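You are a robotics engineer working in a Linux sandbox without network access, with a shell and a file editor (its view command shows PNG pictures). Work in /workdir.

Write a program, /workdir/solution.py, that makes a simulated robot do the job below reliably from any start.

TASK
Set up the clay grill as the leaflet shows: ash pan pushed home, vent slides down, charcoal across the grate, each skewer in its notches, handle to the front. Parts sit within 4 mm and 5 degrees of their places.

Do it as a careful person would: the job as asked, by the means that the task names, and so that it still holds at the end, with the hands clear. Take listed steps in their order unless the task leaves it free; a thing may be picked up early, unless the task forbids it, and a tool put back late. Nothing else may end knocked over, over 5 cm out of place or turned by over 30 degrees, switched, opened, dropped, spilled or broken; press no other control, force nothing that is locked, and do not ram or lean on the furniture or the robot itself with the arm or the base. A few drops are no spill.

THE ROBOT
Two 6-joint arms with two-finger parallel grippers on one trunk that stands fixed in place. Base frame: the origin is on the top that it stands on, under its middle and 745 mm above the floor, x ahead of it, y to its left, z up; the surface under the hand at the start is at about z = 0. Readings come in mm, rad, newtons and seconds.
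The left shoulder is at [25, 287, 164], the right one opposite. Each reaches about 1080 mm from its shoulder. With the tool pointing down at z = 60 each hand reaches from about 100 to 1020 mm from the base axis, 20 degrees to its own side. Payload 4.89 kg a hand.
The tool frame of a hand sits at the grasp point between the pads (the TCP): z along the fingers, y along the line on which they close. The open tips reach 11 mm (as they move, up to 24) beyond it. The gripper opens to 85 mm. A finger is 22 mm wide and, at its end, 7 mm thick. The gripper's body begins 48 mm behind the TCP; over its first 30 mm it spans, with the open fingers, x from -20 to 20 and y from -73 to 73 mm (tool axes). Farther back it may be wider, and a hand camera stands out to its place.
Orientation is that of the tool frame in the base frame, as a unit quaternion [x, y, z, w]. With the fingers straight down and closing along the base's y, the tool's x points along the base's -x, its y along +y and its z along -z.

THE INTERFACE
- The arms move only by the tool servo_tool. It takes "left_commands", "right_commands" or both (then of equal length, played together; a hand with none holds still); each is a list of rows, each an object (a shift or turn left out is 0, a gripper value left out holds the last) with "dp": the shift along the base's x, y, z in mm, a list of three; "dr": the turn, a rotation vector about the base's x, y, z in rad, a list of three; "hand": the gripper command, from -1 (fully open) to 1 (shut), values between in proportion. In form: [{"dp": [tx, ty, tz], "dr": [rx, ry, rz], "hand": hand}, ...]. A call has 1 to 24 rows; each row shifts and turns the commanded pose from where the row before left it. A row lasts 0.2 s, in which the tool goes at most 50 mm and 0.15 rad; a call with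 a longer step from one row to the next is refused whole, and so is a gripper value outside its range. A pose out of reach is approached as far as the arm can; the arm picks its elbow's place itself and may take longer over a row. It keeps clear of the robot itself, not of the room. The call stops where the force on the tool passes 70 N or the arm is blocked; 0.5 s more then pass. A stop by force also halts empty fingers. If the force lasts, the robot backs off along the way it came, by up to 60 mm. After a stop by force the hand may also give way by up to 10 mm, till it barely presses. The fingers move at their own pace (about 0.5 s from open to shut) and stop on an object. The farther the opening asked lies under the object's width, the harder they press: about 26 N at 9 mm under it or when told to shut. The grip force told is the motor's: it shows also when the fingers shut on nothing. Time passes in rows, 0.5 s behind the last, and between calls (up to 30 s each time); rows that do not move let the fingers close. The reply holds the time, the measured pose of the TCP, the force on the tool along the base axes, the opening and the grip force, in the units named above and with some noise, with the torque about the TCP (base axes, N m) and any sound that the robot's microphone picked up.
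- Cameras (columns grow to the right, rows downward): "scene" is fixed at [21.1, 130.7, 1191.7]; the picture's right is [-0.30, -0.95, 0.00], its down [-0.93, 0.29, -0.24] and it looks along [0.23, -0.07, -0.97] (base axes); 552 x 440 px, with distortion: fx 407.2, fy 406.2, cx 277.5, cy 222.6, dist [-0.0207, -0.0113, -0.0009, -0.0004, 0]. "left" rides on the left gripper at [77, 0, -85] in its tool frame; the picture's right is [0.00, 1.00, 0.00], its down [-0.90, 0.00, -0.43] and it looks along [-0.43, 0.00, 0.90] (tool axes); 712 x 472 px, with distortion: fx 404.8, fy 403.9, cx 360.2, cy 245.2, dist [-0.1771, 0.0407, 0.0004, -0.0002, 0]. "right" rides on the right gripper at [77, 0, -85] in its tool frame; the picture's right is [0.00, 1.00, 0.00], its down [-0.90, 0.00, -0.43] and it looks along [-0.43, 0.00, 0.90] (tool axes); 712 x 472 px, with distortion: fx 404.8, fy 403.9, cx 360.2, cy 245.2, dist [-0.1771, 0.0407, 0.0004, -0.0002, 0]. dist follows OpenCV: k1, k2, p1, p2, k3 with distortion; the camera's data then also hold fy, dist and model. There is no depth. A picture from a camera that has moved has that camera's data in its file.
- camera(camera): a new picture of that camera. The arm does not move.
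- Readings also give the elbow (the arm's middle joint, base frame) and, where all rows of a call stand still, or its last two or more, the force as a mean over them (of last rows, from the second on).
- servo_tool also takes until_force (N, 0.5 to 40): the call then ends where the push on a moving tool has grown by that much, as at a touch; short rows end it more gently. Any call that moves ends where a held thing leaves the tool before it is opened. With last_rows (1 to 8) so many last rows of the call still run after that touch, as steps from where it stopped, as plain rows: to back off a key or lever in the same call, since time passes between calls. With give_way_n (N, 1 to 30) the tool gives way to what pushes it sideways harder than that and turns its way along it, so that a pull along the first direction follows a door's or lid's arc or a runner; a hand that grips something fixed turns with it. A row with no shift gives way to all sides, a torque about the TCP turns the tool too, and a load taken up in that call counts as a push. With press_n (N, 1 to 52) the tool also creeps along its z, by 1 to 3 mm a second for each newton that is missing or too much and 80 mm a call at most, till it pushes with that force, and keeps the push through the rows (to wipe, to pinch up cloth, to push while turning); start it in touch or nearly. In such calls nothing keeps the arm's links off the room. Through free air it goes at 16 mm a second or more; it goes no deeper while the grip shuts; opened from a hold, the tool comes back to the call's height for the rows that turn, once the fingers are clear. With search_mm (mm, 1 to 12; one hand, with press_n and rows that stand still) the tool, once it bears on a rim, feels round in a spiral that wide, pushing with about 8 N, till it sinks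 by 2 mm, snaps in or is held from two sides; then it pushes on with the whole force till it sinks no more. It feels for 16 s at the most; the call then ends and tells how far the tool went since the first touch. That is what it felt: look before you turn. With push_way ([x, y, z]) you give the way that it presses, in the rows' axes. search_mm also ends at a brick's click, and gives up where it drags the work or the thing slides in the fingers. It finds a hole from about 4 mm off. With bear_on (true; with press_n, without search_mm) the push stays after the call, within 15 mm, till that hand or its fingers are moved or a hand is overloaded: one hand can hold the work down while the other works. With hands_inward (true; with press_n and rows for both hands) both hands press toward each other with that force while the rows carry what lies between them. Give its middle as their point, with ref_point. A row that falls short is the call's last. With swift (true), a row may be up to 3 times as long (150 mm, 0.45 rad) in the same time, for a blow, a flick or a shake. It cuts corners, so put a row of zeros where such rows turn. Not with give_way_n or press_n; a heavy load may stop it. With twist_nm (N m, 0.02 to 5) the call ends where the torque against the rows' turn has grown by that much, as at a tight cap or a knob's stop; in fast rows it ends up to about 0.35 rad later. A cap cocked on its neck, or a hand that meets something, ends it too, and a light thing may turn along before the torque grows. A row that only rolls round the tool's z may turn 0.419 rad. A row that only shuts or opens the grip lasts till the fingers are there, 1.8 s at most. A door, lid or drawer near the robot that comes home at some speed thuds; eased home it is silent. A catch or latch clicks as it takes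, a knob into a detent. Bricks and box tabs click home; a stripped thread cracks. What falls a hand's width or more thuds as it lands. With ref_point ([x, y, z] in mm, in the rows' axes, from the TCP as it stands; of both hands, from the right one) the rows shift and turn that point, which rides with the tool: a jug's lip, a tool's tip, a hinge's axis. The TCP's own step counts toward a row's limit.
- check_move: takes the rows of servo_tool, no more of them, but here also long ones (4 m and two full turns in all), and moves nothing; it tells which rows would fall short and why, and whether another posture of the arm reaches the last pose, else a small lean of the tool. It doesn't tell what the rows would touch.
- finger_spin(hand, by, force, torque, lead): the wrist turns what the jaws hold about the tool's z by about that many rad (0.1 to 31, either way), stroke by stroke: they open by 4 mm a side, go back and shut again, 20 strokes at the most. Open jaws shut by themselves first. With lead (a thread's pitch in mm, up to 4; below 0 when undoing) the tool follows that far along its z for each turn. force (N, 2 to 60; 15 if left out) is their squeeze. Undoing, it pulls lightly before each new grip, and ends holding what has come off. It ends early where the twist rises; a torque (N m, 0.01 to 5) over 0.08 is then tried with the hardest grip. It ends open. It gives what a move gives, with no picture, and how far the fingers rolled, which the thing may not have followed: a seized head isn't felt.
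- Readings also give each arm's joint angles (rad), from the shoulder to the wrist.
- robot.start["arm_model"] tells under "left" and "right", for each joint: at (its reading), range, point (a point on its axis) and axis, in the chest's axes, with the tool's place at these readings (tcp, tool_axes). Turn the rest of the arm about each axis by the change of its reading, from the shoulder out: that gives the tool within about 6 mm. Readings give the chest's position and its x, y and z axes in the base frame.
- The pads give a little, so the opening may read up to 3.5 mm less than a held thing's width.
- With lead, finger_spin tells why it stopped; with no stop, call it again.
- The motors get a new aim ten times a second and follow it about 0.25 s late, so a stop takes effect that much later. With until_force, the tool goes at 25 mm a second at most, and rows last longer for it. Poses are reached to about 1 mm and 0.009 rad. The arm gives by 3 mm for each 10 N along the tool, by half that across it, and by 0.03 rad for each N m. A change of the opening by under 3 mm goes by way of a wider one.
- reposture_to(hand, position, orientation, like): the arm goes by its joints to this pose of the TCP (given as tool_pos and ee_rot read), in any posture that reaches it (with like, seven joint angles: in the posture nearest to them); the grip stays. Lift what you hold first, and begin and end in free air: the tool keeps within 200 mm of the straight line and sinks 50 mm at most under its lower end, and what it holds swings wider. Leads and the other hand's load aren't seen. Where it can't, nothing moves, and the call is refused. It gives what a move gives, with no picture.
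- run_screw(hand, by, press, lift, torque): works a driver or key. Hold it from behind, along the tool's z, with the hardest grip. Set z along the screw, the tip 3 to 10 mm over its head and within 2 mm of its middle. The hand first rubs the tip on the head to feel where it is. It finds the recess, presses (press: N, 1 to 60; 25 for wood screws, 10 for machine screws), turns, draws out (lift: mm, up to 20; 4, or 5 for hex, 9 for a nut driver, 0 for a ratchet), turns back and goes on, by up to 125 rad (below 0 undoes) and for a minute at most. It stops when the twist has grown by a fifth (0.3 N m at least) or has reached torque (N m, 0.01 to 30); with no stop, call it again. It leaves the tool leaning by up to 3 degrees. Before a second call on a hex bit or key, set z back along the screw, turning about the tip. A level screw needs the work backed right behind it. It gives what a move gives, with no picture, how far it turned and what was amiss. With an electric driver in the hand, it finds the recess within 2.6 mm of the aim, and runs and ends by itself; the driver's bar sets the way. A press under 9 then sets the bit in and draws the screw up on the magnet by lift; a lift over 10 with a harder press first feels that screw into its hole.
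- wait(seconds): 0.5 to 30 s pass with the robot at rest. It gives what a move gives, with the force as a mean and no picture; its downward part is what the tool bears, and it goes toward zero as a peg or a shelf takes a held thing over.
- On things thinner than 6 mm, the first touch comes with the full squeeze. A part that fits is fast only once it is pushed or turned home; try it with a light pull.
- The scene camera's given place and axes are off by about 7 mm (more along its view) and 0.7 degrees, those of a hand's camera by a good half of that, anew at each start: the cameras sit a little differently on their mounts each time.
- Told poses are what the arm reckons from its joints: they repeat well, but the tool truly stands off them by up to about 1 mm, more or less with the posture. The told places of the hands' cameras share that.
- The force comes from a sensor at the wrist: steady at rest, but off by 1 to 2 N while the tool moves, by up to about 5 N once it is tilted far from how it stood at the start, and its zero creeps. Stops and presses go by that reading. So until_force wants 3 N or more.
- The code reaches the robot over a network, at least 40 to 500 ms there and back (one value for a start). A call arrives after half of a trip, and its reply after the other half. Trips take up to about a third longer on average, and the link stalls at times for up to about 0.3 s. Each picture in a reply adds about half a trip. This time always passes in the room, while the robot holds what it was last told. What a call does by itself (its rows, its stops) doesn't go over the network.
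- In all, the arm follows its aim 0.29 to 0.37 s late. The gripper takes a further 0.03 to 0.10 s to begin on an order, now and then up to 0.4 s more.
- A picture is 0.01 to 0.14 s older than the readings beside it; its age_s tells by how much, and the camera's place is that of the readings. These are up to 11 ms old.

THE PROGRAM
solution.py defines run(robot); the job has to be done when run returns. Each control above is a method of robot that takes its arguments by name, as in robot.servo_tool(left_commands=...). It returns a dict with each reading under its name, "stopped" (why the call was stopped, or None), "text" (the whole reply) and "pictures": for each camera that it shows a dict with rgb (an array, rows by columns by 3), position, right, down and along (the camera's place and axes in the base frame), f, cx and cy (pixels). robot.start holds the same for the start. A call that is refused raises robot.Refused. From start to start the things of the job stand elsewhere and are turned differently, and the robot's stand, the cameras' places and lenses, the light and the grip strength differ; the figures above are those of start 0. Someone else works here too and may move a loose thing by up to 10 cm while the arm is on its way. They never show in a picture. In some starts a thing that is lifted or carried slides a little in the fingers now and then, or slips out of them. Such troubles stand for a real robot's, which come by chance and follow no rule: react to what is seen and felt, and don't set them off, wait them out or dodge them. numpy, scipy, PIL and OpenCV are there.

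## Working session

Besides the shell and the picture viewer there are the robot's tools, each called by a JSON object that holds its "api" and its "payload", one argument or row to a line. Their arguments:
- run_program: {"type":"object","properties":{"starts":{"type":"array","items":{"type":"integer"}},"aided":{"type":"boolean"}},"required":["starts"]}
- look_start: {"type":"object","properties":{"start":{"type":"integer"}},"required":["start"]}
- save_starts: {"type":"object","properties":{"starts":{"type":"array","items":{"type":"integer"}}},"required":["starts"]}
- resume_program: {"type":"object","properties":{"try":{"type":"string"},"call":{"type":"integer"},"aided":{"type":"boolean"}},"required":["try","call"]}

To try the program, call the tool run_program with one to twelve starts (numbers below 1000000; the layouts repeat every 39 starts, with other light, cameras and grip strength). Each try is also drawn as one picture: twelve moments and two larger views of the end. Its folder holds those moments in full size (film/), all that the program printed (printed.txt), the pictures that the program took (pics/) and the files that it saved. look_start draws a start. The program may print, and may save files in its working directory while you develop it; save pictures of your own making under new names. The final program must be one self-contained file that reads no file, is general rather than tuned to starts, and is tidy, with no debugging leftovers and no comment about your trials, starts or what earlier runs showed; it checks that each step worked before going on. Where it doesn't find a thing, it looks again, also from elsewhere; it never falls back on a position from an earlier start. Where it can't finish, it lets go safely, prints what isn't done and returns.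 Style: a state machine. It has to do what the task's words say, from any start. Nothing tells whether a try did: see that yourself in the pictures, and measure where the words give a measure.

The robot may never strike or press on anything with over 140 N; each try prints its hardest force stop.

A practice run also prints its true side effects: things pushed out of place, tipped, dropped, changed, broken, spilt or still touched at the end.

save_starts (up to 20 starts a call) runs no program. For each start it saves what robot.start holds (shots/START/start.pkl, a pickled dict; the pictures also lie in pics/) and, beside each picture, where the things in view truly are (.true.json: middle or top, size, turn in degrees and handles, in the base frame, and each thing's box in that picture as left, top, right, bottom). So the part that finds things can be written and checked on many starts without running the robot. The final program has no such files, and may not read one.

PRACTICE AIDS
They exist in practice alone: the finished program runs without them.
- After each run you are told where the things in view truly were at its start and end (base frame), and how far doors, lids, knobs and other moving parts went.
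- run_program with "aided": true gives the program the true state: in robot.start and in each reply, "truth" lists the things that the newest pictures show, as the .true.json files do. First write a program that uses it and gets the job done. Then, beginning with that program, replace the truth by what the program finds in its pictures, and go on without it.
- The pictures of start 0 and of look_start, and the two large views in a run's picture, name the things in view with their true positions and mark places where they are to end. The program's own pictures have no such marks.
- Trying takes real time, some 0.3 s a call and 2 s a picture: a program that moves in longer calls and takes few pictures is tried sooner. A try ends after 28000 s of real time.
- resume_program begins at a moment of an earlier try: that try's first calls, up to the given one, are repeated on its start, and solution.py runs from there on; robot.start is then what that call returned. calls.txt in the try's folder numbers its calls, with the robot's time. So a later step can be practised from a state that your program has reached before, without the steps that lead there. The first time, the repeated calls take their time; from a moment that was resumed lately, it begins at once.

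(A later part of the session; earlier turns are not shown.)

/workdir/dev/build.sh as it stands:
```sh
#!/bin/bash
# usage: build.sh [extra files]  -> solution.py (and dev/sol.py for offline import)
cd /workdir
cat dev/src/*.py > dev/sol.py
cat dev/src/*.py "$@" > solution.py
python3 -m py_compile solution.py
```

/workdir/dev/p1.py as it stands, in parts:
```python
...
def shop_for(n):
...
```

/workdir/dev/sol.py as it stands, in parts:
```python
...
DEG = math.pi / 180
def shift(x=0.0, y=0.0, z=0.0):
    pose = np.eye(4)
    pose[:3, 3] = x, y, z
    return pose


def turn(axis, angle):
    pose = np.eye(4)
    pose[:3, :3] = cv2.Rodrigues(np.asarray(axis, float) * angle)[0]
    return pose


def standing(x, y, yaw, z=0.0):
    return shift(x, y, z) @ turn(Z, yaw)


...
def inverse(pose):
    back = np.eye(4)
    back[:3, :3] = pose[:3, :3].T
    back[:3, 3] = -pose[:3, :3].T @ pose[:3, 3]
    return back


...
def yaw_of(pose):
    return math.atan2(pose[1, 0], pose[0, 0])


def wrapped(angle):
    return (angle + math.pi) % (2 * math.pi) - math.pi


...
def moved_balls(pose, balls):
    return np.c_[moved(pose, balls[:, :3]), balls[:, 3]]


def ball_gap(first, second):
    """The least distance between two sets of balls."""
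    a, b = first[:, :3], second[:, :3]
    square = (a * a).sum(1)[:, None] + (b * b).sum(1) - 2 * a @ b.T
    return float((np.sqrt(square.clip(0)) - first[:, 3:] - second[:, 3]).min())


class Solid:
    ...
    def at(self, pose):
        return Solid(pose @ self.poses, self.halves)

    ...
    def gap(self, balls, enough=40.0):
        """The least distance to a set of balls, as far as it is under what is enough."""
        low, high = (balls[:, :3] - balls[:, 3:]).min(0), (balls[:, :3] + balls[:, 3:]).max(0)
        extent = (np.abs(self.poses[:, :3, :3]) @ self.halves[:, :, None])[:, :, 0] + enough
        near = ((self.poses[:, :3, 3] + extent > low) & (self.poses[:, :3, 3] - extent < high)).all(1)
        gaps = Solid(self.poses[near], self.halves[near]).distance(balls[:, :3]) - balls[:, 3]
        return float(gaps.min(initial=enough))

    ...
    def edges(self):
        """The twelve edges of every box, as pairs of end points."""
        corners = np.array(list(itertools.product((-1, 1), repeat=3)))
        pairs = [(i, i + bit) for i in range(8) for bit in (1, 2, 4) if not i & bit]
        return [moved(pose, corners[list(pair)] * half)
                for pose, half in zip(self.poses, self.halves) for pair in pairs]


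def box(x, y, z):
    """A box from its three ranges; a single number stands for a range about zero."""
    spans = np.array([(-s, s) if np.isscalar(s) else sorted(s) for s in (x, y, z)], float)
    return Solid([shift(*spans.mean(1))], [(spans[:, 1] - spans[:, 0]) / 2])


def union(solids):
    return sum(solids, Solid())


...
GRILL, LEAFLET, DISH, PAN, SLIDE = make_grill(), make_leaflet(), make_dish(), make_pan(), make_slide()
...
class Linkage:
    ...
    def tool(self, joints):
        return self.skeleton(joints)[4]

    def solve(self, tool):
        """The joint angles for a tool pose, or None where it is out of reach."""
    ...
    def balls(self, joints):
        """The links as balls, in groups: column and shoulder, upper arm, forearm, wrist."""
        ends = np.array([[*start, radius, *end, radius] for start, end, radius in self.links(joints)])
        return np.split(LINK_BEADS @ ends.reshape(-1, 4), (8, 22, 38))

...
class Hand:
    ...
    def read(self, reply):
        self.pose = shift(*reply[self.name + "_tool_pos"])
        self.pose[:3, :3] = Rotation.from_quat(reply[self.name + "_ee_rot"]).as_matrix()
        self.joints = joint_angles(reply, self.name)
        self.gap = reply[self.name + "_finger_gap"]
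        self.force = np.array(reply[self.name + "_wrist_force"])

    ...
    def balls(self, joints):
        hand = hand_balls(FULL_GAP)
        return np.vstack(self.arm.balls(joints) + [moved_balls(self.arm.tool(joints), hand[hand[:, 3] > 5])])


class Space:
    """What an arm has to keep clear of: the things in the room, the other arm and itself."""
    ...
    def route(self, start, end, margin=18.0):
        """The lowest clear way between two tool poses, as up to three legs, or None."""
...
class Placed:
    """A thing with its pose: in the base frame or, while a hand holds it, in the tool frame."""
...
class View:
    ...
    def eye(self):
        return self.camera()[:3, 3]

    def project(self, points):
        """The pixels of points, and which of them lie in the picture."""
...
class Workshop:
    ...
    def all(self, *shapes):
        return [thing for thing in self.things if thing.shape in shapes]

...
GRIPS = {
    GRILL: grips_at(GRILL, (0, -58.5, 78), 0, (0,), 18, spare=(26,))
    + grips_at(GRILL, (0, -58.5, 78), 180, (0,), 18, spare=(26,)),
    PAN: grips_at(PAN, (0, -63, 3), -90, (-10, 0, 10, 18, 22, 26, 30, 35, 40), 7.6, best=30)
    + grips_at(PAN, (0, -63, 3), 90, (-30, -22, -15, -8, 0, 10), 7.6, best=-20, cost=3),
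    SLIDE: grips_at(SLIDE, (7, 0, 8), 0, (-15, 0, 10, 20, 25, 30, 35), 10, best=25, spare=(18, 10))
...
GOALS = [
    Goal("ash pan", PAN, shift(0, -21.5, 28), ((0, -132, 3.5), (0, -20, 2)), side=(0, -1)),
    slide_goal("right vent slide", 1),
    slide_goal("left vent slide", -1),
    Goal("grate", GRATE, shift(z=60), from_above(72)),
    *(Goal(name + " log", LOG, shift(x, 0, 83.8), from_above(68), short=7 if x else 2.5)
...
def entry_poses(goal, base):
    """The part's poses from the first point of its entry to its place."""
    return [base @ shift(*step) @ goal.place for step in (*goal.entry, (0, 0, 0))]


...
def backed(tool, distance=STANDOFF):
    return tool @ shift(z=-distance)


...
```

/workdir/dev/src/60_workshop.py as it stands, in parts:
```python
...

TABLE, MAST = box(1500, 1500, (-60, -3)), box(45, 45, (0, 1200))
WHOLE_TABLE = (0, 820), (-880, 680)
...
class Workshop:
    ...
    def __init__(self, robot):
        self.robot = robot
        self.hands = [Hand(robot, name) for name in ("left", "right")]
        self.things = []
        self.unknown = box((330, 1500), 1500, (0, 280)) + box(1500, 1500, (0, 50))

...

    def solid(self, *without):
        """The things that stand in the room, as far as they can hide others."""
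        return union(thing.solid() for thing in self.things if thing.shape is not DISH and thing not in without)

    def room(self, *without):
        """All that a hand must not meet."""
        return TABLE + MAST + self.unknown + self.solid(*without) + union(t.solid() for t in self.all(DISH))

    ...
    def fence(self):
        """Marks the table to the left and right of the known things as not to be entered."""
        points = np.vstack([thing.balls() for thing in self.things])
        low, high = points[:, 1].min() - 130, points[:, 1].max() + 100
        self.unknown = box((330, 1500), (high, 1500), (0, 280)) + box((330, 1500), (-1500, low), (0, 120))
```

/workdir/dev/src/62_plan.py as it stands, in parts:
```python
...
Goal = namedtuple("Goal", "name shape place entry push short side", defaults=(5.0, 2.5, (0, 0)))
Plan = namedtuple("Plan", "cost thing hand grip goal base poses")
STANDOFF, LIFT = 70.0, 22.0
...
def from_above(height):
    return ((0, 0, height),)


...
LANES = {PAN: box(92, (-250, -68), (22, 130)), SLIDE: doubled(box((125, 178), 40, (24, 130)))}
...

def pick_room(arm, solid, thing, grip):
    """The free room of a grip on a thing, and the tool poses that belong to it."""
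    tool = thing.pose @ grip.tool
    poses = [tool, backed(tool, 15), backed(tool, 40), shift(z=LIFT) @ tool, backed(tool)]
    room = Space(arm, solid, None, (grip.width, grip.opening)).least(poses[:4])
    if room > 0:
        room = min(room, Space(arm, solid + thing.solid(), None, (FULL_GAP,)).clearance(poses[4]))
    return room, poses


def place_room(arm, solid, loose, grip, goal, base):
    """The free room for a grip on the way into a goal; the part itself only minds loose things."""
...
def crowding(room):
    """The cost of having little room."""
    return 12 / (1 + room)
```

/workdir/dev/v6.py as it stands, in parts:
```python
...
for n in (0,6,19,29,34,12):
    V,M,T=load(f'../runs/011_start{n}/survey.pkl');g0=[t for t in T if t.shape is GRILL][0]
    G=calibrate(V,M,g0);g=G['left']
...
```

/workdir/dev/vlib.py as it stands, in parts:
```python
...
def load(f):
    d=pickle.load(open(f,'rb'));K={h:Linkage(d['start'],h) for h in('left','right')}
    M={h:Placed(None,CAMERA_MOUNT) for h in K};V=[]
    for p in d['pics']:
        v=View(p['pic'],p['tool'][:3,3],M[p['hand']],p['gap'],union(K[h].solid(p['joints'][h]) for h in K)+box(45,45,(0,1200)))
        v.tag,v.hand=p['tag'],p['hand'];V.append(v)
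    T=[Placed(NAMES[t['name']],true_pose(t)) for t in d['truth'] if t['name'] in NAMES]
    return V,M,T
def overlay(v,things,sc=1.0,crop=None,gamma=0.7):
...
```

```bash
cd /workdir/dev && cat > v9.py <<'EOF'
from vlib import *
ims=[]
for n in (6,29):
    V,M,T=load(f'../runs/011_start{n}/survey.pkl')
    for v in V:
        px,ok=v.project(np.array([[0,0,0.],[0,0,150]]))
        if ok.all() and len(ims)<4:
            im=overlay(v,[],1.0)[::-1,::-1].copy()
            for S,c in((box(45,45,(0,60)),(0,0,255)),(box(20,20,(0,420)),(0,255,0))):
                for a,b in S.edges():
                    p,k=v.project(np.linspace(a,b,30))
                    for u in p[k]: cv2.circle(im,(int(u[0]),int(u[1])),0,c,-1)
            ims.append(im[::-1,::-1]);print(n,v.eye())
cv2.imwrite('a.png',np.vstack([np.hstack(ims[i:i+2]) for i in range(0,len(ims)//2*2,2)]))
EOF
python3 v9.py
```

```text
6 [229.86 329.77 479.9 ]
6 [ 229.73 -270.71  480.44]
29 [229.79 329.7  479.82]
29 [ 229.26 -270.16  480.28]
```

View /workdir/dev/a.png

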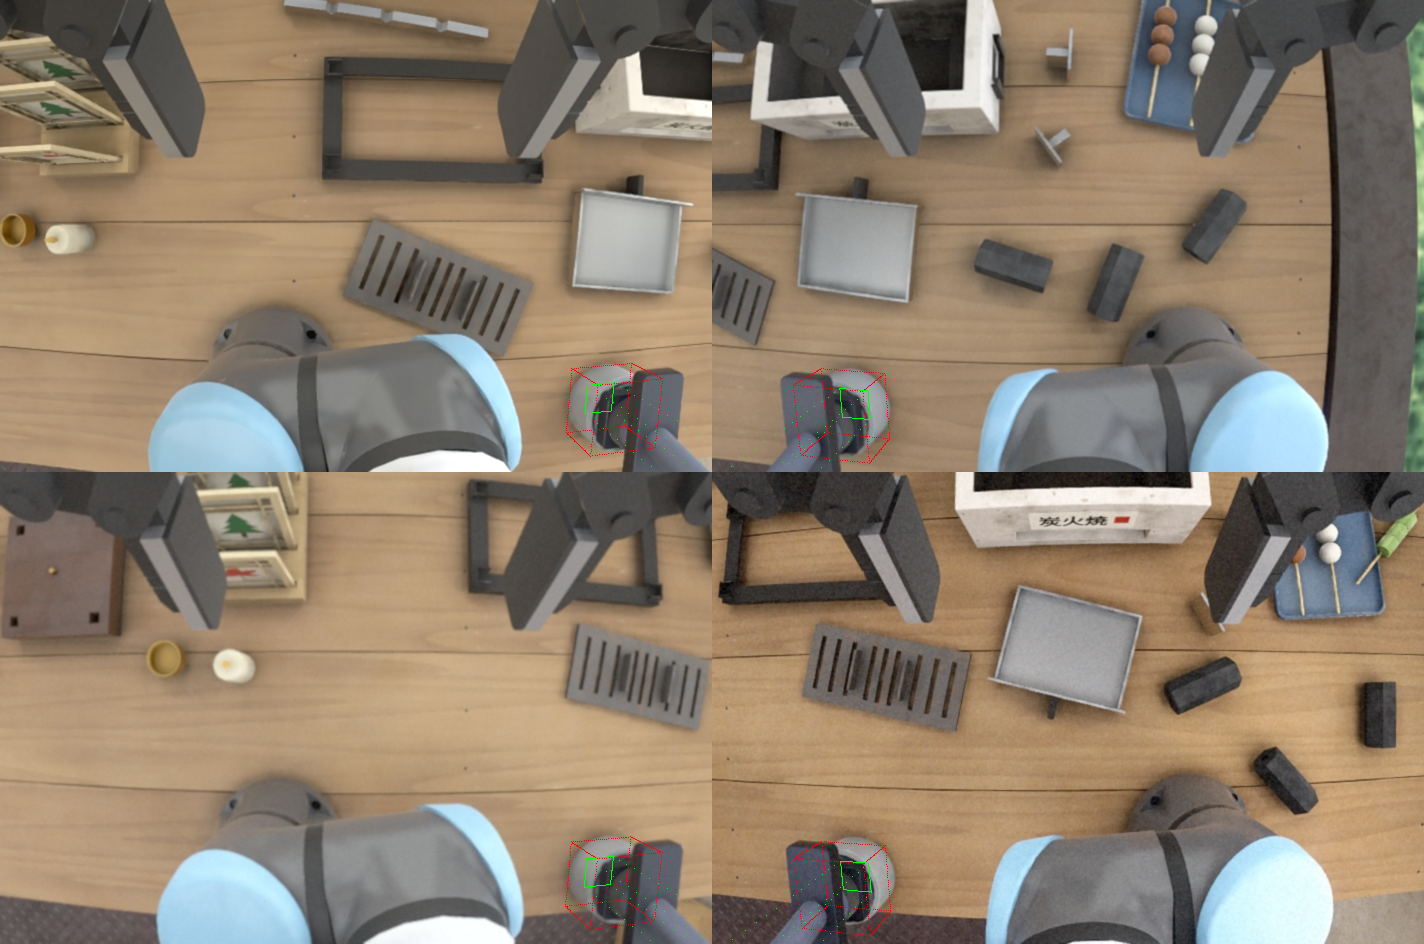

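```bash
cd /workdir/dev && python3 - <<'EOF'
p='src/60_workshop.py';s=open(p).read()
s=s.replace('TABLE, MAST = box(1500, 1500, (-60, -3)), box(45, 45, (0, 1200))','TABLE, MAST = box(1500, 1500, (-60, -3)), box(46, 46, (0, 175)) + box(18, 18, (0, 1200))')
s=s.replace('''        self.unknown = box((330, 1500), (high, 1500), (0, 280)) + box((330, 1500), (-1500, low), (0, 120))''','''        self.unknown = (box((330, 1500), (high, 1500), (0, 280)) + box((200, 330), (high, 1500), (0, 100))
                        + box((200, 1500), (-1500, low), (0, 100)))''')
s=s.replace("box(1500, 1500, (0, 50))","box((200, 330), 1500, (0, 100))")
open(p,'w').write(s)
EOF
./build.sh; cat > p3.py <<'EOF'
from p1 import *
def parts(self,tool):
        joints = self.arm.solve(tool)
        if joints is None: return None
        shoulder, upper, fore, wrist = self.arm.balls(joints)
        hand = moved_balls(tool, self.hand)
        bulk, links, root = hand[hand[:, 3] > 5], np.r_[upper, fore, wrist], np.r_[shoulder, upper]
        return np.round([ball_gap(bulk, upper) - 38, ball_gap(bulk, shoulder) - 20, ball_gap(wrist, root) - 36,self.solid.gap(hand), self.solid.gap(upper) - 10,self.solid.gap(fore) - 10,self.solid.gap(wrist) - 10])
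for n in (14,29,34,6):
    shop=shop_for(n);g=shop.all(GRILL)[0];goal=GOALS[0];t=shop.all(PAN)[0]
    for h in shop.hands:
        for gr in GRIPS[PAN]:
            z=gr.tool[:3,2];lean=round(math.degrees(math.asin(z[1])))
            if gr.opening<20 or not 5<lean<24: continue
            sp=Space(h.arm,shop.room(*[x for x in shop.things if x.shape not in(GRILL,LEAFLET)]),None,[gr.width])
            P=entry_poses(goal,g.pose)
            print(n,h.name,lean,gr.tool[1,0]>0,parts(sp,P[0]@gr.tool),parts(sp,P[-1]@gr.tool),parts(sp,backed(P[-1]@gr.tool)))
EOF
python3 p3.py
```

```text
14 left 10 True [408. 556. 257.  37.  30.  30.  30.] [408. 594. 257.   3.  30.  30.  30.] [404. 588. 256.  17.  30.  30.  30.]
14 left 18 True [408. 557. 257.  37.  30.  30.  30.] [408. 593. 258.   4.  30.  30.  30.] [406. 584. 257.  26.  30.  30.  30.]
14 left 22 True [407. 557. 258.  37.  30.  30.  30.] [407. 591. 258.   4.  30.  28.  30.] [406. 582. 257.  30.  30.  30.  30.]
14 left 22 False [407. 557. 258.  37.  30.  30.  30.] [407. 591. 258.   4.  30.  28.  30.] [406. 582. 257.  30.  30.  30.  30.]
14 left 15 False [408. 557. 257.  37.  30.  30.  30.] [408. 594. 257.   4.  30.  30.  30.] [406. 586. 256.  22.  30.  30.  30.]
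14 left 8 False [408. 556. 257.  37.  30.  30.  30.] [408. 593. 257.   2.  30.  30.  30.] [403. 590. 256.  15.  30.  30.  30.]
14 right 10 True None None None
14 right 18 True None None None
14 right 22 True None None None
14 right 22 False None [ 91. 100.  -3.   4.  30.  30.  30.] [61. 70. 19. 30. 30. 30. 30.]
14 right 15 False None [ 97. 106.  27.   4.  30.  30.  30.] [80. 89. 58. 22. 30. 30. 30.]
14 right 8 False None [106. 115.  56.   2.  30.  30.  30.] [101. 109.  90.  15.  30.  30.  30.]
29 left 10 True [407. 586. 257.  37.  30.  26.  30.] [407. 632. 257.   3.  30.  30.  30.] [403. 625. 256.  17.  30.  30.  30.]
29 left 18 True [408. 586. 257.  37.  30.  25.  30.] [408. 629. 257.   4.  30.  29.  30.] [405. 620. 257.  26.  30.  30.  30.]
29 left 22 True [407. 585. 257.  37.  30.  24.  30.] [407. 627. 258.   4.  30.  24.  30.] [406. 617. 257.  30.  30.  30.  30.]
29 left 22 False [407. 585. 257.  37.  30.  24.  30.] [407. 627. 258.   4.  30.  24.  30.] [406. 617. 257.  30.  30.  30.  30.]
29 left 15 False [408. 586. 257.  37.  30.  25.  30.] [408. 627. 257.   4.  30.  30.  30.] [405. 621. 256.  22.  30.  30.  30.]
29 left 8 False [407. 586. 257.  37.  30.  26.  30.] [406. 626. 256.   2.  30.  30.  30.] [401. 624. 256.  15.  30.  30.  30.]
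29 right 10 True None None None
29 right 18 True None None None
29 right 22 True None None None
29 right 22 False None [114. 123.  16.   4.  30.  30.  30.] [83. 92. 34. 30. 30. 30. 30.]
29 right 15 False None [122. 130.  46.   4.  30.  30.  30.] [104. 112.  71.  22.  30.  30.  30.]
29 right 8 False None [132. 140.  75.   2.  30.  30.  30.] [126. 134. 104.  15.  30.  30.  30.]
34 left 10 True [409. 549. 257.  37.  30.  30.  30.] [408. 603. 257.   3.  30.  30.  30.] [405. 596. 256.  17.  30.  30.  30.]
34 left 18 True [408. 548. 258.  37.  30.  30.  30.] [409. 600. 258.   4.  30.  30.  30.] [407. 589. 257.  26.  30.  30.  30.]
34 left 22 True [407. 547. 258.  37.  30.  30.  30.] [408. 597. 258.   4.  30.  30.  30.] [407. 585. 257.  30.  30.  30.  30.]
34 left 22 False [407. 547. 258.  37.  30.  30.  30.] [408. 591. 258.   4.  30.  30.  30.] [407. 581. 257.  30.  30.  30.  30.]
34 left 15 False [409. 548. 258.  37.  30.  30.  30.] [409. 590. 258.   4.  30.  30.  30.] [407. 584. 257.  22.  30.  30.  30.]
34 left 8 False [409. 549. 257.  37.  30.  30.  30.] [408. 591. 257.   2.  30.  30.  30.] [404. 588. 256.  15.  30.  30.  30.]
34 right 10 True [63. 72. -8. 37. 30. 30. 30.] None None
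34 right 18 True None [166. 175.  45.   4.  30.  30.  30.] [151. 160.  66.  26.  30.  30.  30.]
34 right 22 True None [161. 169.  30.   4.  30.  30.  30.] [141. 149.  48.  30.  30.  30.  30.]
34 right 22 False None [131. 139.  30.   4.  30.  30.  30.] [103. 112.  48.  30.  30.  30.  30.]
34 right 15 False None [136. 144.  57.   4.  30.  30.  30.] [119. 128.  80.  22.  30.  30.  30.]
34 right 8 False [28. 36. -0. 37. 30. 30. 30.] [143. 152.  83.   2.  30.  30.  30.] [138. 146. 110.  15.  30.  30.  30.]
6 left 10 True [337. 354. 198.  37.  30.  30.  30.] [364. 406. 218.   3.  30.  30.  30.] [366. 398. 227.  17.  30.  30.  30.]
6 left 18 True [336. 355. 194.  37.  30.  30.   6.] [359. 403. 211.   4.  30.  30.  30.] [360. 392. 217.  26.  30.  30.  30.]
6 left 22 True [335. 355. 191.  37.  30.  30.  -6.] [356. 401. 207.   4.  30.  30.  30.] [356. 388. 213.  30.  30.  30.  30.]
6 left 22 False [335. 355. 191.  19.  30.  30.  -6.] [356. 391. 207.   4.  30.  30.  30.] [356. 382. 213.  30.  30.  30.  30.]
6 left 15 False [336. 354. 195.  27.  30.  30.  16.] [361. 388. 214.   4.  30.  30.  30.] [355. 383. 221.  22.  30.  30.  30.]
6 left 8 False [338. 353. 199.  37.  30.  30.  30.] [358. 387. 220.   2.  30.  30.  30.] [353. 385. 229.  15.  30.  30.  30.]
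6 right 10 True [216. 219. 104.  37.  30.  30.  30.] [271. 281. 142.   3.  30.  30.  30.] [269. 279. 160.  17.  30.  30.  30.]
6 right 18 True [220. 221.  93.  37.  30.  30.  30.] [266. 278. 125.   4.  30.  30.  30.] [262. 271. 140.  26.  30.  30.  30.]
6 right 22 True [220. 220.  89.  37.  30.  30.  30.] [262. 276. 118.   4.  30.  30.  30.] [259. 266. 130.  30.  30.  30.  30.]
6 right 22 False [211. 219.  89.  19.  30.  30.  30.] [245. 253. 118.   4.  30.  30.  30.] [232. 240. 130.  30.  30.  30.  30.]
6 right 15 False [203. 210.  97.  27.  30.  30.  30.] [243. 251. 131.   4.  30.  30.  30.] [235. 242. 147.  22.  30.  30.  30.]
6 right 8 False [197. 203. 106.  37.  30.  30.  30.] [244. 250. 146.   2.  30.  30.  30.] [240. 248. 165.  15.  30.  30.  30.]
```

```bash
cd /workdir/dev && cat >> src/62_plan.py <<'EOF'


class Planner:
    """Chooses the part, the hand and the grip for a goal, or a move that makes it possible."""

    def __init__(self, shop):
        self.shop = shop
        self.failures = Counter()

    def shun(self, plan):
        """Makes a grip that has failed dearer."""
        self.failures[plan.hand, id(plan.grip)] += 1

    def grips(self, shape):
        """Each hand with each grip on a shape, and what that costs in itself."""
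        return [(grip.cost + 3 * self.failures[hand, id(grip)], hand, grip)
                for hand, grip in itertools.product(self.shop.hands, GRIPS[shape])]

    def takes(self, thing, grips, *without):
        """Those of some grips by which a thing can be taken where it stands, with their poses."""
        solid = self.shop.room(thing, *without)
        for cost, hand, grip in grips:
            room, poses = pick_room(hand.arm, solid, thing, grip)
            if room > 1.5:
                yield cost + crowding(room), hand, grip, poses

    def puts(self, thing, hand, grip, goal, base, *without):
        """The ways in which a grip can bring a thing to a goal: cost, turned goal and poses."""
        shop = self.shop
        solid = shop.room(thing, *without)
        loose = MAST + union(other.solid() for other in shop.loose() if other not in (thing, *without))
        for spin in thing.shape.turns:
            turned = goal._replace(place=goal.place @ spin)
            room, poses = place_room(hand.arm, solid, loose, grip, turned, base)
            if room > 0.5:
                yield crowding(room), turned, poses

    def plans(self, thing, takes, goal, base, *without):
        for cost, hand, grip, first in takes:
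            for more, turned, second in self.puts(thing, hand, grip, goal, base, *without):
                swing = np.abs(hand.arm.solve(first[0]) - hand.arm.solve(second[0])).max()
                yield Plan(cost + more + swing / 4, thing, hand, grip, turned, base, first + second)

    def cheapest(self, plans):
        """The cheapest plan for which there is a way to carry the thing."""
        for plan in sorted(plans, key=lambda plan: plan.cost)[:12]:
            tool, solid = plan.thing.pose @ plan.grip.tool, self.shop.room(plan.thing)
            load = moved_balls(inverse(plan.grip.tool), plan.thing.shape.balls)
            hover = entry_poses(plan.goal, plan.base)[0] @ plan.grip.tool
            space = Space(plan.hand.arm, solid, None, [plan.grip.width], load)
            if space.route(lifted(tool, load, solid), hover):
                return plan
        return None

    def direct(self, things, goal, base):
        return self.cheapest(plan for thing in things
                             for plan in self.plans(thing, self.takes(thing, self.grips(thing.shape)), goal, base))

    def spots(self, thing, near):
        """Goals on free places of the table, the nearest first."""
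        shop, shape = self.shop, thing.shape
        lanes = union(lane for part, lane in LANES.items() if part is not shape and shop.loose(part))
        taken = (shop.solid(thing) + union(dish.solid() for dish in shop.all(DISH)) + MAST + shop.unknown
                 + lanes.at(shop.grill.pose))
        (x0, x1), (y0, y1) = shop.extent
        points = itertools.product(np.arange(x0, x1, 40), np.arange(y0, y1, 40))
        for x, y in sorted(points, key=lambda point: math.dist(point, near[:2])):
            for yaw in np.arange(0, 360 // len(shape.turns), 30) * DEG:
                pose = standing(x, y, yaw, shape.height)
                balls = moved_balls(pose, shape.balls)
                inside = ((balls[:, :2] > (x0, y0)) & (balls[:, :2] < (x1, y1))).all()
                if inside and taken.gap(balls) > 20:
                    yield Goal(None, shape, pose, from_above(25), short=4)

    def detour(self, thing, takes, goal=None):
        """A plan that sets a thing down where it is out of the way, or from where it can go to a goal."""
        takes = sorted(takes, key=lambda take: take[0])
        seating = sorted((cost + more, hand.name, id(grip), hand, grip)
                         for cost, hand, grip in (self.grips(thing.shape) if goal else ())
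                         for more, *_ in self.puts(thing, hand, grip, goal, self.shop.grill.pose))
        seating = [(cost, hand, grip) for cost, _, _, hand, grip in seating]
        if not takes or goal and not seating:
            return None
        found = []
        for spot in self.spots(thing, thing.pose[:3, 3]):
            later = next(self.takes(Placed(thing.shape, spot.place), seating or self.grips(thing.shape), thing), None)
            plan = later and next(self.plans(thing, takes, spot, np.eye(4)), None)
            if plan:
                found.append(plan._replace(cost=plan.cost + later[0]))
            if len(found) == 25:
                break
        return self.cheapest(found)

    def blockers(self, thing, goal):
        """The loose things without which a thing could be taken and brought to its goal."""
        shop, grips = self.shop, self.grips(thing.shape)
        others = [other for other in shop.loose() if other is not thing and other.shape in GRIPS]
        places = thing.pose[:3, 3], entry_poses(goal, shop.grill.pose)[0][:3, 3]
        others.sort(key=lambda other: min(math.dist(other.pose[:3, 3], place) for place in places))

        def works(without):
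            return any(self.takes(thing, grips, *without)) and any(
                any(self.puts(thing, hand, grip, goal, shop.grill.pose, *without)) for _, hand, grip in grips)

        if not works(others):
            return []
        for other in others[::-1]:
            if works([each for each in others if each is not other]):
                others.remove(other)
        return others

    def next_move(self, goal):
        """The plan that brings a goal nearer: straight in, by way of a new grip, or after clearing the way."""
        things = self.shop.loose(goal.shape)
        plan = self.direct(things, goal, self.shop.grill.pose)
        for thing in things:
            plan = plan or self.detour(thing, self.takes(thing, self.grips(thing.shape)), goal)
        for thing in things:
            for other in () if plan else self.blockers(thing, goal):
                plan = plan or self.clear(other, thing)
        return plan

    def clear(self, thing, needed):
        """A plan that takes a thing away from one that is needed."""
        return self.detour(thing, self.takes(thing, self.grips(thing.shape)))
EOF
python3 - <<'EOF'
p='src/62_plan.py';s=open(p).read()
s=s.replace('''def pick_room(''','''def lifted(tool, load, solid):
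    """The tool pose straight above another at which its load has come clear of everything."""
    for rise in np.arange(LIFT, 120, 10):
        pose = shift(z=rise) @ tool
        if solid.gap(moved_balls(pose, load)) > 8:
            return pose
    return shift(z=LIFT) @ tool


def pick_room(''')
open(p,'w').write(s)
p='src/60_workshop.py';s=open(p).read()
s=s.replace('''        self.things = []
''','''        self.things, self.seated = [], {}
        self.grill, self.extent = None, None
''')
s=s.replace('''    def solid(self, *without):''','''    def loose(self, *shapes):
        """The things of some shapes, or of all, that are neither the grill nor seated in it."""
        return [thing for thing in (self.all(*shapes) if shapes else self.things)
                if thing is not self.grill and thing not in self.seated.values()]

    def solid(self, *without):''')
s=s.replace('''        low, high = points[:, 1].min() - 130, points[:, 1].max() + 100
''','''        self.extent = (200, points[:, 0].max() - 60), (points[:, 1].min(), points[:, 1].max())
        low, high = points[:, 1].min() - 130, points[:, 1].max() + 100
''')
open(p,'w').write(s)
EOF
./build.sh; cat > p4.py <<'EOF'
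from p1 import *
def desc(p):
    z=p.grip.tool[:3,2]
    return f'{p.hand.name[0]}{round(math.degrees(math.acos(-z[2])))}/{p.cost:.0f}'
for n in map(int,sys.argv[1:]):
    shop=shop_for(n);shop.grill=g=shop.all(GRILL)[0];pl=Planner(shop);out=[];t0=time.time()
    if abs(wrapped(yaw_of(g.pose)+math.pi/2))>1.5: g.pose=g.pose@turn(Z,math.pi)
    for goal in GOALS:
        if not shop.loose(goal.shape): continue
        for k in range(5):
            p=pl.next_move(goal)
            if not p: out.append('FAIL:'+goal.name);break
            p.thing.pose=p.base@p.goal.place
            if p.goal.name: shop.seated[goal.name]=p.thing;out.append(goal.name.split()[-1][:3]+':'+desc(p));break
            out.append(f'[{p.thing.shape.name.split()[-1]} {desc(p)} ->{p.thing.pose[:2,3].round()}]')
    print(n,round(time.time()-t0),' '.join(out),flush=True)
EOF
(python3 p4.py $(seq 0 19) > p4a.txt 2>&1 &); python3 p4.py $(seq 20 38) > p4b.txt 2>&1; sleep 20; cat p4a.txt p4b.txt
```

```text
0 8 pan:r22/5 sli:r25/3 sli:l0/8 gra:r0/3 log:l0/4 log:r0/4 log:l0/3 fra:r28/7 bar:r25/5 bar:l25/5 ske:r15/10 FAIL:leek skewer ske:l0/8
1 7 pan:l30/5 sli:l25/3 sli:r0/7 gra:r10/3 log:l0/4 log:l0/4 log:r30/6 fra:l28/7 bar:l25/5 bar:l25/5 ske:l20/4 ske:l20/6 ske:l20/4
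2 6 pan:l22/5 sli:l25/3 FAIL:left vent slide gra:r0/2 log:l0/4 log:l20/9 fra:r28/7 bar:l25/5 bar:r25/5 ske:l20/4 FAIL:leek skewer ske:l20/4
3 5 pan:l30/5 sli:r25/3 sli:r0/7 gra:l0/2 log:l10/5 log:r20/6 fra:r28/7 bar:r25/5 bar:l25/5 ske:r20/5 ske:r20/6 ske:r0/9
4 9 pan:l22/5 sli:l25/3 sli:r10/4 gra:r10/3 log:l0/4 log:l0/4 log:r0/3 fra:r28/7 bar:l25/5 bar:l25/5 ske:l0/7 ske:r10/7 ske:l10/5
5 10 pan:r30/5 sli:l25/3 [slide l0/10 ->[ 560. -193.]] sli:r25/3 gra:l10/3 log:l0/4 log:l0/4 log:r10/4 fra:r28/7 bar:r25/5 bar:l25/5 ske:l10/5 ske:l10/6 ske:l20/4
6 7 pan:r15/9 sli:l25/3 sli:r0/8 gra:r0/2 log:l0/4 fra:r28/7 bar:r25/5 bar:l25/5 ske:r0/9 ske:r0/10 ske:l10/5
7 11 pan:r26/5 sli:l25/4 [slide l0/10 ->[ 560. -198.]] sli:r25/3 gra:r0/2 log:l0/4 log:l0/4 log:l0/3 fra:l28/7 bar:l25/5 bar:l25/5 ske:l20/4 ske:l0/8 ske:l20/4
8 8 pan:l30/5 sli:l25/4 [slide l0/10 ->[ 360. -149.]] sli:r25/3 gra:r0/2 log:l0/4 log:l0/4 fra:r28/7 bar:l25/5 bar:r25/5 ske:l20/4 ske:l0/8 ske:l20/4
9 13 pan:r30/5 sli:r10/6 FAIL:left vent slide gra:r0/2 log:l0/4 log:r0/4 [log l30/9 ->[ 280. -280.]] log:l0/3 fra:r28/7 bar:r25/5 bar:l25/5 ske:r0/9 ske:r0/10 ske:l0/7
10 10 pan:l30/5 sli:l25/3 [slide l0/11 ->[ 600. -162.]] sli:r25/3 gra:r0/2 log:l0/4 log:l0/4 log:l0/3 fra:r28/7 bar:r25/5 bar:r25/5 ske:l20/4 ske:r20/7 ske:l20/4
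11 11 pan:r26/5 sli:r25/3 [slide l0/10 ->[ 480. -188.]] sli:l25/4 gra:r20/5 log:l0/4 log:r0/4 log:r30/6 fra:r28/7 bar:r25/5 bar:l25/5 ske:l20/4 ske:l0/8 ske:l20/4
12 11 [pan l0/12 ->[280.  69.]] pan:l30/5 sli:l25/3 sli:r25/3 gra:l10/3 log:l0/4 log:r0/4 log:r0/3 fra:r28/7 bar:r25/5 bar:l25/5 ske:r0/8 ske:r0/9 ske:r20/6
13 9 pan:l22/5 sli:l25/3 sli:l25/4 gra:r0/2 log:l0/4 log:r0/4 log:l20/5 fra:r28/7 bar:l25/5 bar:l25/5 ske:l20/4 FAIL:leek skewer ske:l20/4
14 8 pan:l26/5 sli:r25/3 sli:r0/7 gra:r0/2 log:r0/4 log:r10/5 log:r30/6 fra:r28/7 bar:r25/5 bar:r25/5 ske:r0/9 ske:r0/10 ske:r20/4
15 10 pan:l30/5 sli:l25/3 sli:l10/6 gra:l20/4 log:l0/4 log:r0/4 log:r0/3 fra:r28/7 bar:r25/5 bar:l25/5 ske:l10/5 ske:r0/9 ske:l20/4
16 14 pan:r22/5 sli:r25/3 sli:r25/3 gra:r0/2 log:l0/4 log:r0/4 FAIL:middle log fra:r28/7 bar:r25/5 bar:r25/5 ske:r0/9 ske:r0/10 ske:r0/9
17 8 pan:l10/8 sli:l25/3 sli:l25/4 gra:r10/4 log:l0/4 log:l0/4 log:l0/3 fra:r28/7 bar:l25/5 bar:r25/5 ske:l20/4 ske:l20/5 ske:r20/4
18 6 pan:l30/5 sli:l25/3 sli:l10/5 gra:r0/2 log:r0/4 log:l10/5 log:r10/5 fra:r28/7 bar:l25/5 bar:r25/5 ske:r30/11 ske:l0/8 ske:l20/4
19 7 pan:r18/5 sli:l25/3 [slide l0/11 ->[ 560. -160.]] sli:l25/3 gra:r0/2 log:l0/4 log:r0/4 fra:r28/7 bar:r25/5 bar:l25/5 ske:l0/9 ske:r20/4 ske:l20/4
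20 8 pan:l10/9 sli:r25/4 sli:l10/5 gra:r10/3 log:l0/4 log:l0/4 log:r0/3 fra:r28/7 bar:r25/5 bar:l25/5 ske:l20/4 ske:l0/8 ske:l20/4
21 7 pan:l30/5 sli:l25/3 sli:l20/4 gra:r0/2 log:l30/11 fra:r28/7 bar:l25/5 bar:r25/5 ske:l10/5 ske:r10/7 ske:l20/4
22 8 pan:l22/5 sli:l25/3 sli:l10/4 FAIL:grate log:l0/3 log:l0/3 log:r0/2 fra:r28/7 bar:r25/5 bar:l25/5 ske:l20/4 ske:r20/5 ske:l20/4
23 12 [log r0/4 ->[600. -45.]] pan:l22/5 sli:l25/3 [slide l0/11 ->[ 360. -245.]] sli:l25/4 gra:l10/3 log:r0/4 log:l0/4 log:r10/4 fra:r28/7 bar:r25/5 bar:l25/5 ske:r10/6 ske:r20/5 ske:l20/4
24 9 pan:r22/5 sli:l25/3 sli:l0/13 gra:l10/3 log:l0/4 log:r0/4 log:l10/5 fra:l28/7 bar:l25/5 bar:r0/8 ske:l0/7 ske:l30/11 ske:l10/5
25 8 pan:l30/5 sli:l25/3 sli:r10/4 gra:r0/2 log:l0/4 log:r0/4 log:l30/7 fra:r28/7 bar:l25/5 bar:r25/5 ske:l20/4 ske:l0/8 ske:l20/4
26 13 pan:l26/5 sli:l25/3 sli:r10/7 gra:r0/2 log:l0/4 log:l0/4 [log l30/9 ->[ 280. -306.]] log:l0/3 fra:r28/7 bar:r25/5 bar:l25/5 ske:r0/9 ske:r0/10 ske:l0/7
27 10 pan:l18/5 sli:l25/3 [slide l0/11 ->[ 480. -187.]] sli:r25/3 gra:r0/2 log:l0/4 log:r0/4 log:l20/5 fra:r28/7 bar:r25/5 bar:l25/5 ske:l0/7 ske:l0/8 ske:l20/4
28 9 pan:l26/5 sli:l25/3 sli:l20/6 gra:l20/4 log:l0/4 log:l0/4 log:l0/3 fra:r28/7 bar:l25/5 bar:l25/5 ske:l20/4 FAIL:leek skewer ske:l20/4
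29 8 pan:l30/5 sli:r25/3 sli:r0/8 gra:r0/2 log:r0/4 [log l30/10 ->[ 280. -415.]] log:r10/5 [log r30/9 ->[ 240. -615.]] log:r0/3 fra:r28/7 bar:r25/5 bar:r25/5 ske:r20/4 ske:r0/9 ske:r10/4
30 9 pan:r26/5 sli:r25/3 [slide l0/11 ->[ 520. -321.]] sli:r25/3 gra:r0/2 log:l0/4 log:l0/4 log:r10/4 fra:r28/7 bar:r25/5 bar:r25/5 ske:l10/5 ske:r0/10 ske:l20/4
31 9 pan:l18/5 sli:l25/3 [slide l0/10 ->[ 440. -186.]] sli:r25/3 gra:r0/2 log:l0/4 log:l0/4 log:r10/4 fra:r28/7 bar:r25/5 bar:l25/5 ske:l20/4 ske:r20/6 ske:l20/4
32 10 pan:l10/8 sli:r25/3 sli:r20/4 gra:r0/2 log:l0/4 log:r0/4 log:l10/4 fra:r28/7 bar:r25/5 bar:l0/7 ske:r0/9 ske:r0/10 ske:l10/5
33 10 pan:l30/5 sli:l25/3 sli:l25/4 gra:r0/2 log:l0/4 log:l0/4 log:r0/3 fra:r28/7 bar:r25/5 bar:l25/5 ske:l20/4 ske:l10/6 ske:l20/4
34 7 pan:l30/5 sli:r25/3 sli:r25/3 gra:r0/2 log:r0/4 log:r20/6 [log r30/10 ->[ 280. -361.]] log:r10/4 fra:r28/7 bar:r25/5 bar:r25/5 ske:r20/4 ske:r20/4 ske:r0/8
35 8 pan:l18/5 sli:l25/3 [slide l0/10 ->[ 320. -180.]] sli:r25/3 gra:r0/2 log:l0/4 log:l0/4 log:r20/5 fra:r28/7 bar:l25/7 bar:r0/8 ske:l20/4 ske:r20/5 ske:l20/4
36 9 pan:r22/10 sli:l25/3 sli:l10/4 gra:l20/4 log:l0/4 log:r0/4 log:l0/4 fra:r28/7 bar:r25/5 bar:l25/5 ske:l20/4 ske:l10/6 ske:r20/4
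37 10 [log l0/4 ->[600.  27.]] pan:r26/5 sli:r25/3 [slide l0/11 ->[ 520. -213.]] sli:r25/3 gra:r20/5 log:l0/4 log:l0/4 fra:r28/7 bar:r25/5 bar:l25/5 ske:l20/4 FAIL:leek skewer ske:l20/4
38 6 [slide r25/7 ->[ 280. -414.]] pan:l30/5 sli:r25/3 sli:r0/8 gra:r0/2 log:r0/4 log:r0/4 log:r20/5 fra:r28/7 bar:r25/5 bar:r25/5 ske:r20/5 ske:r0/9 ske:r20/4
```

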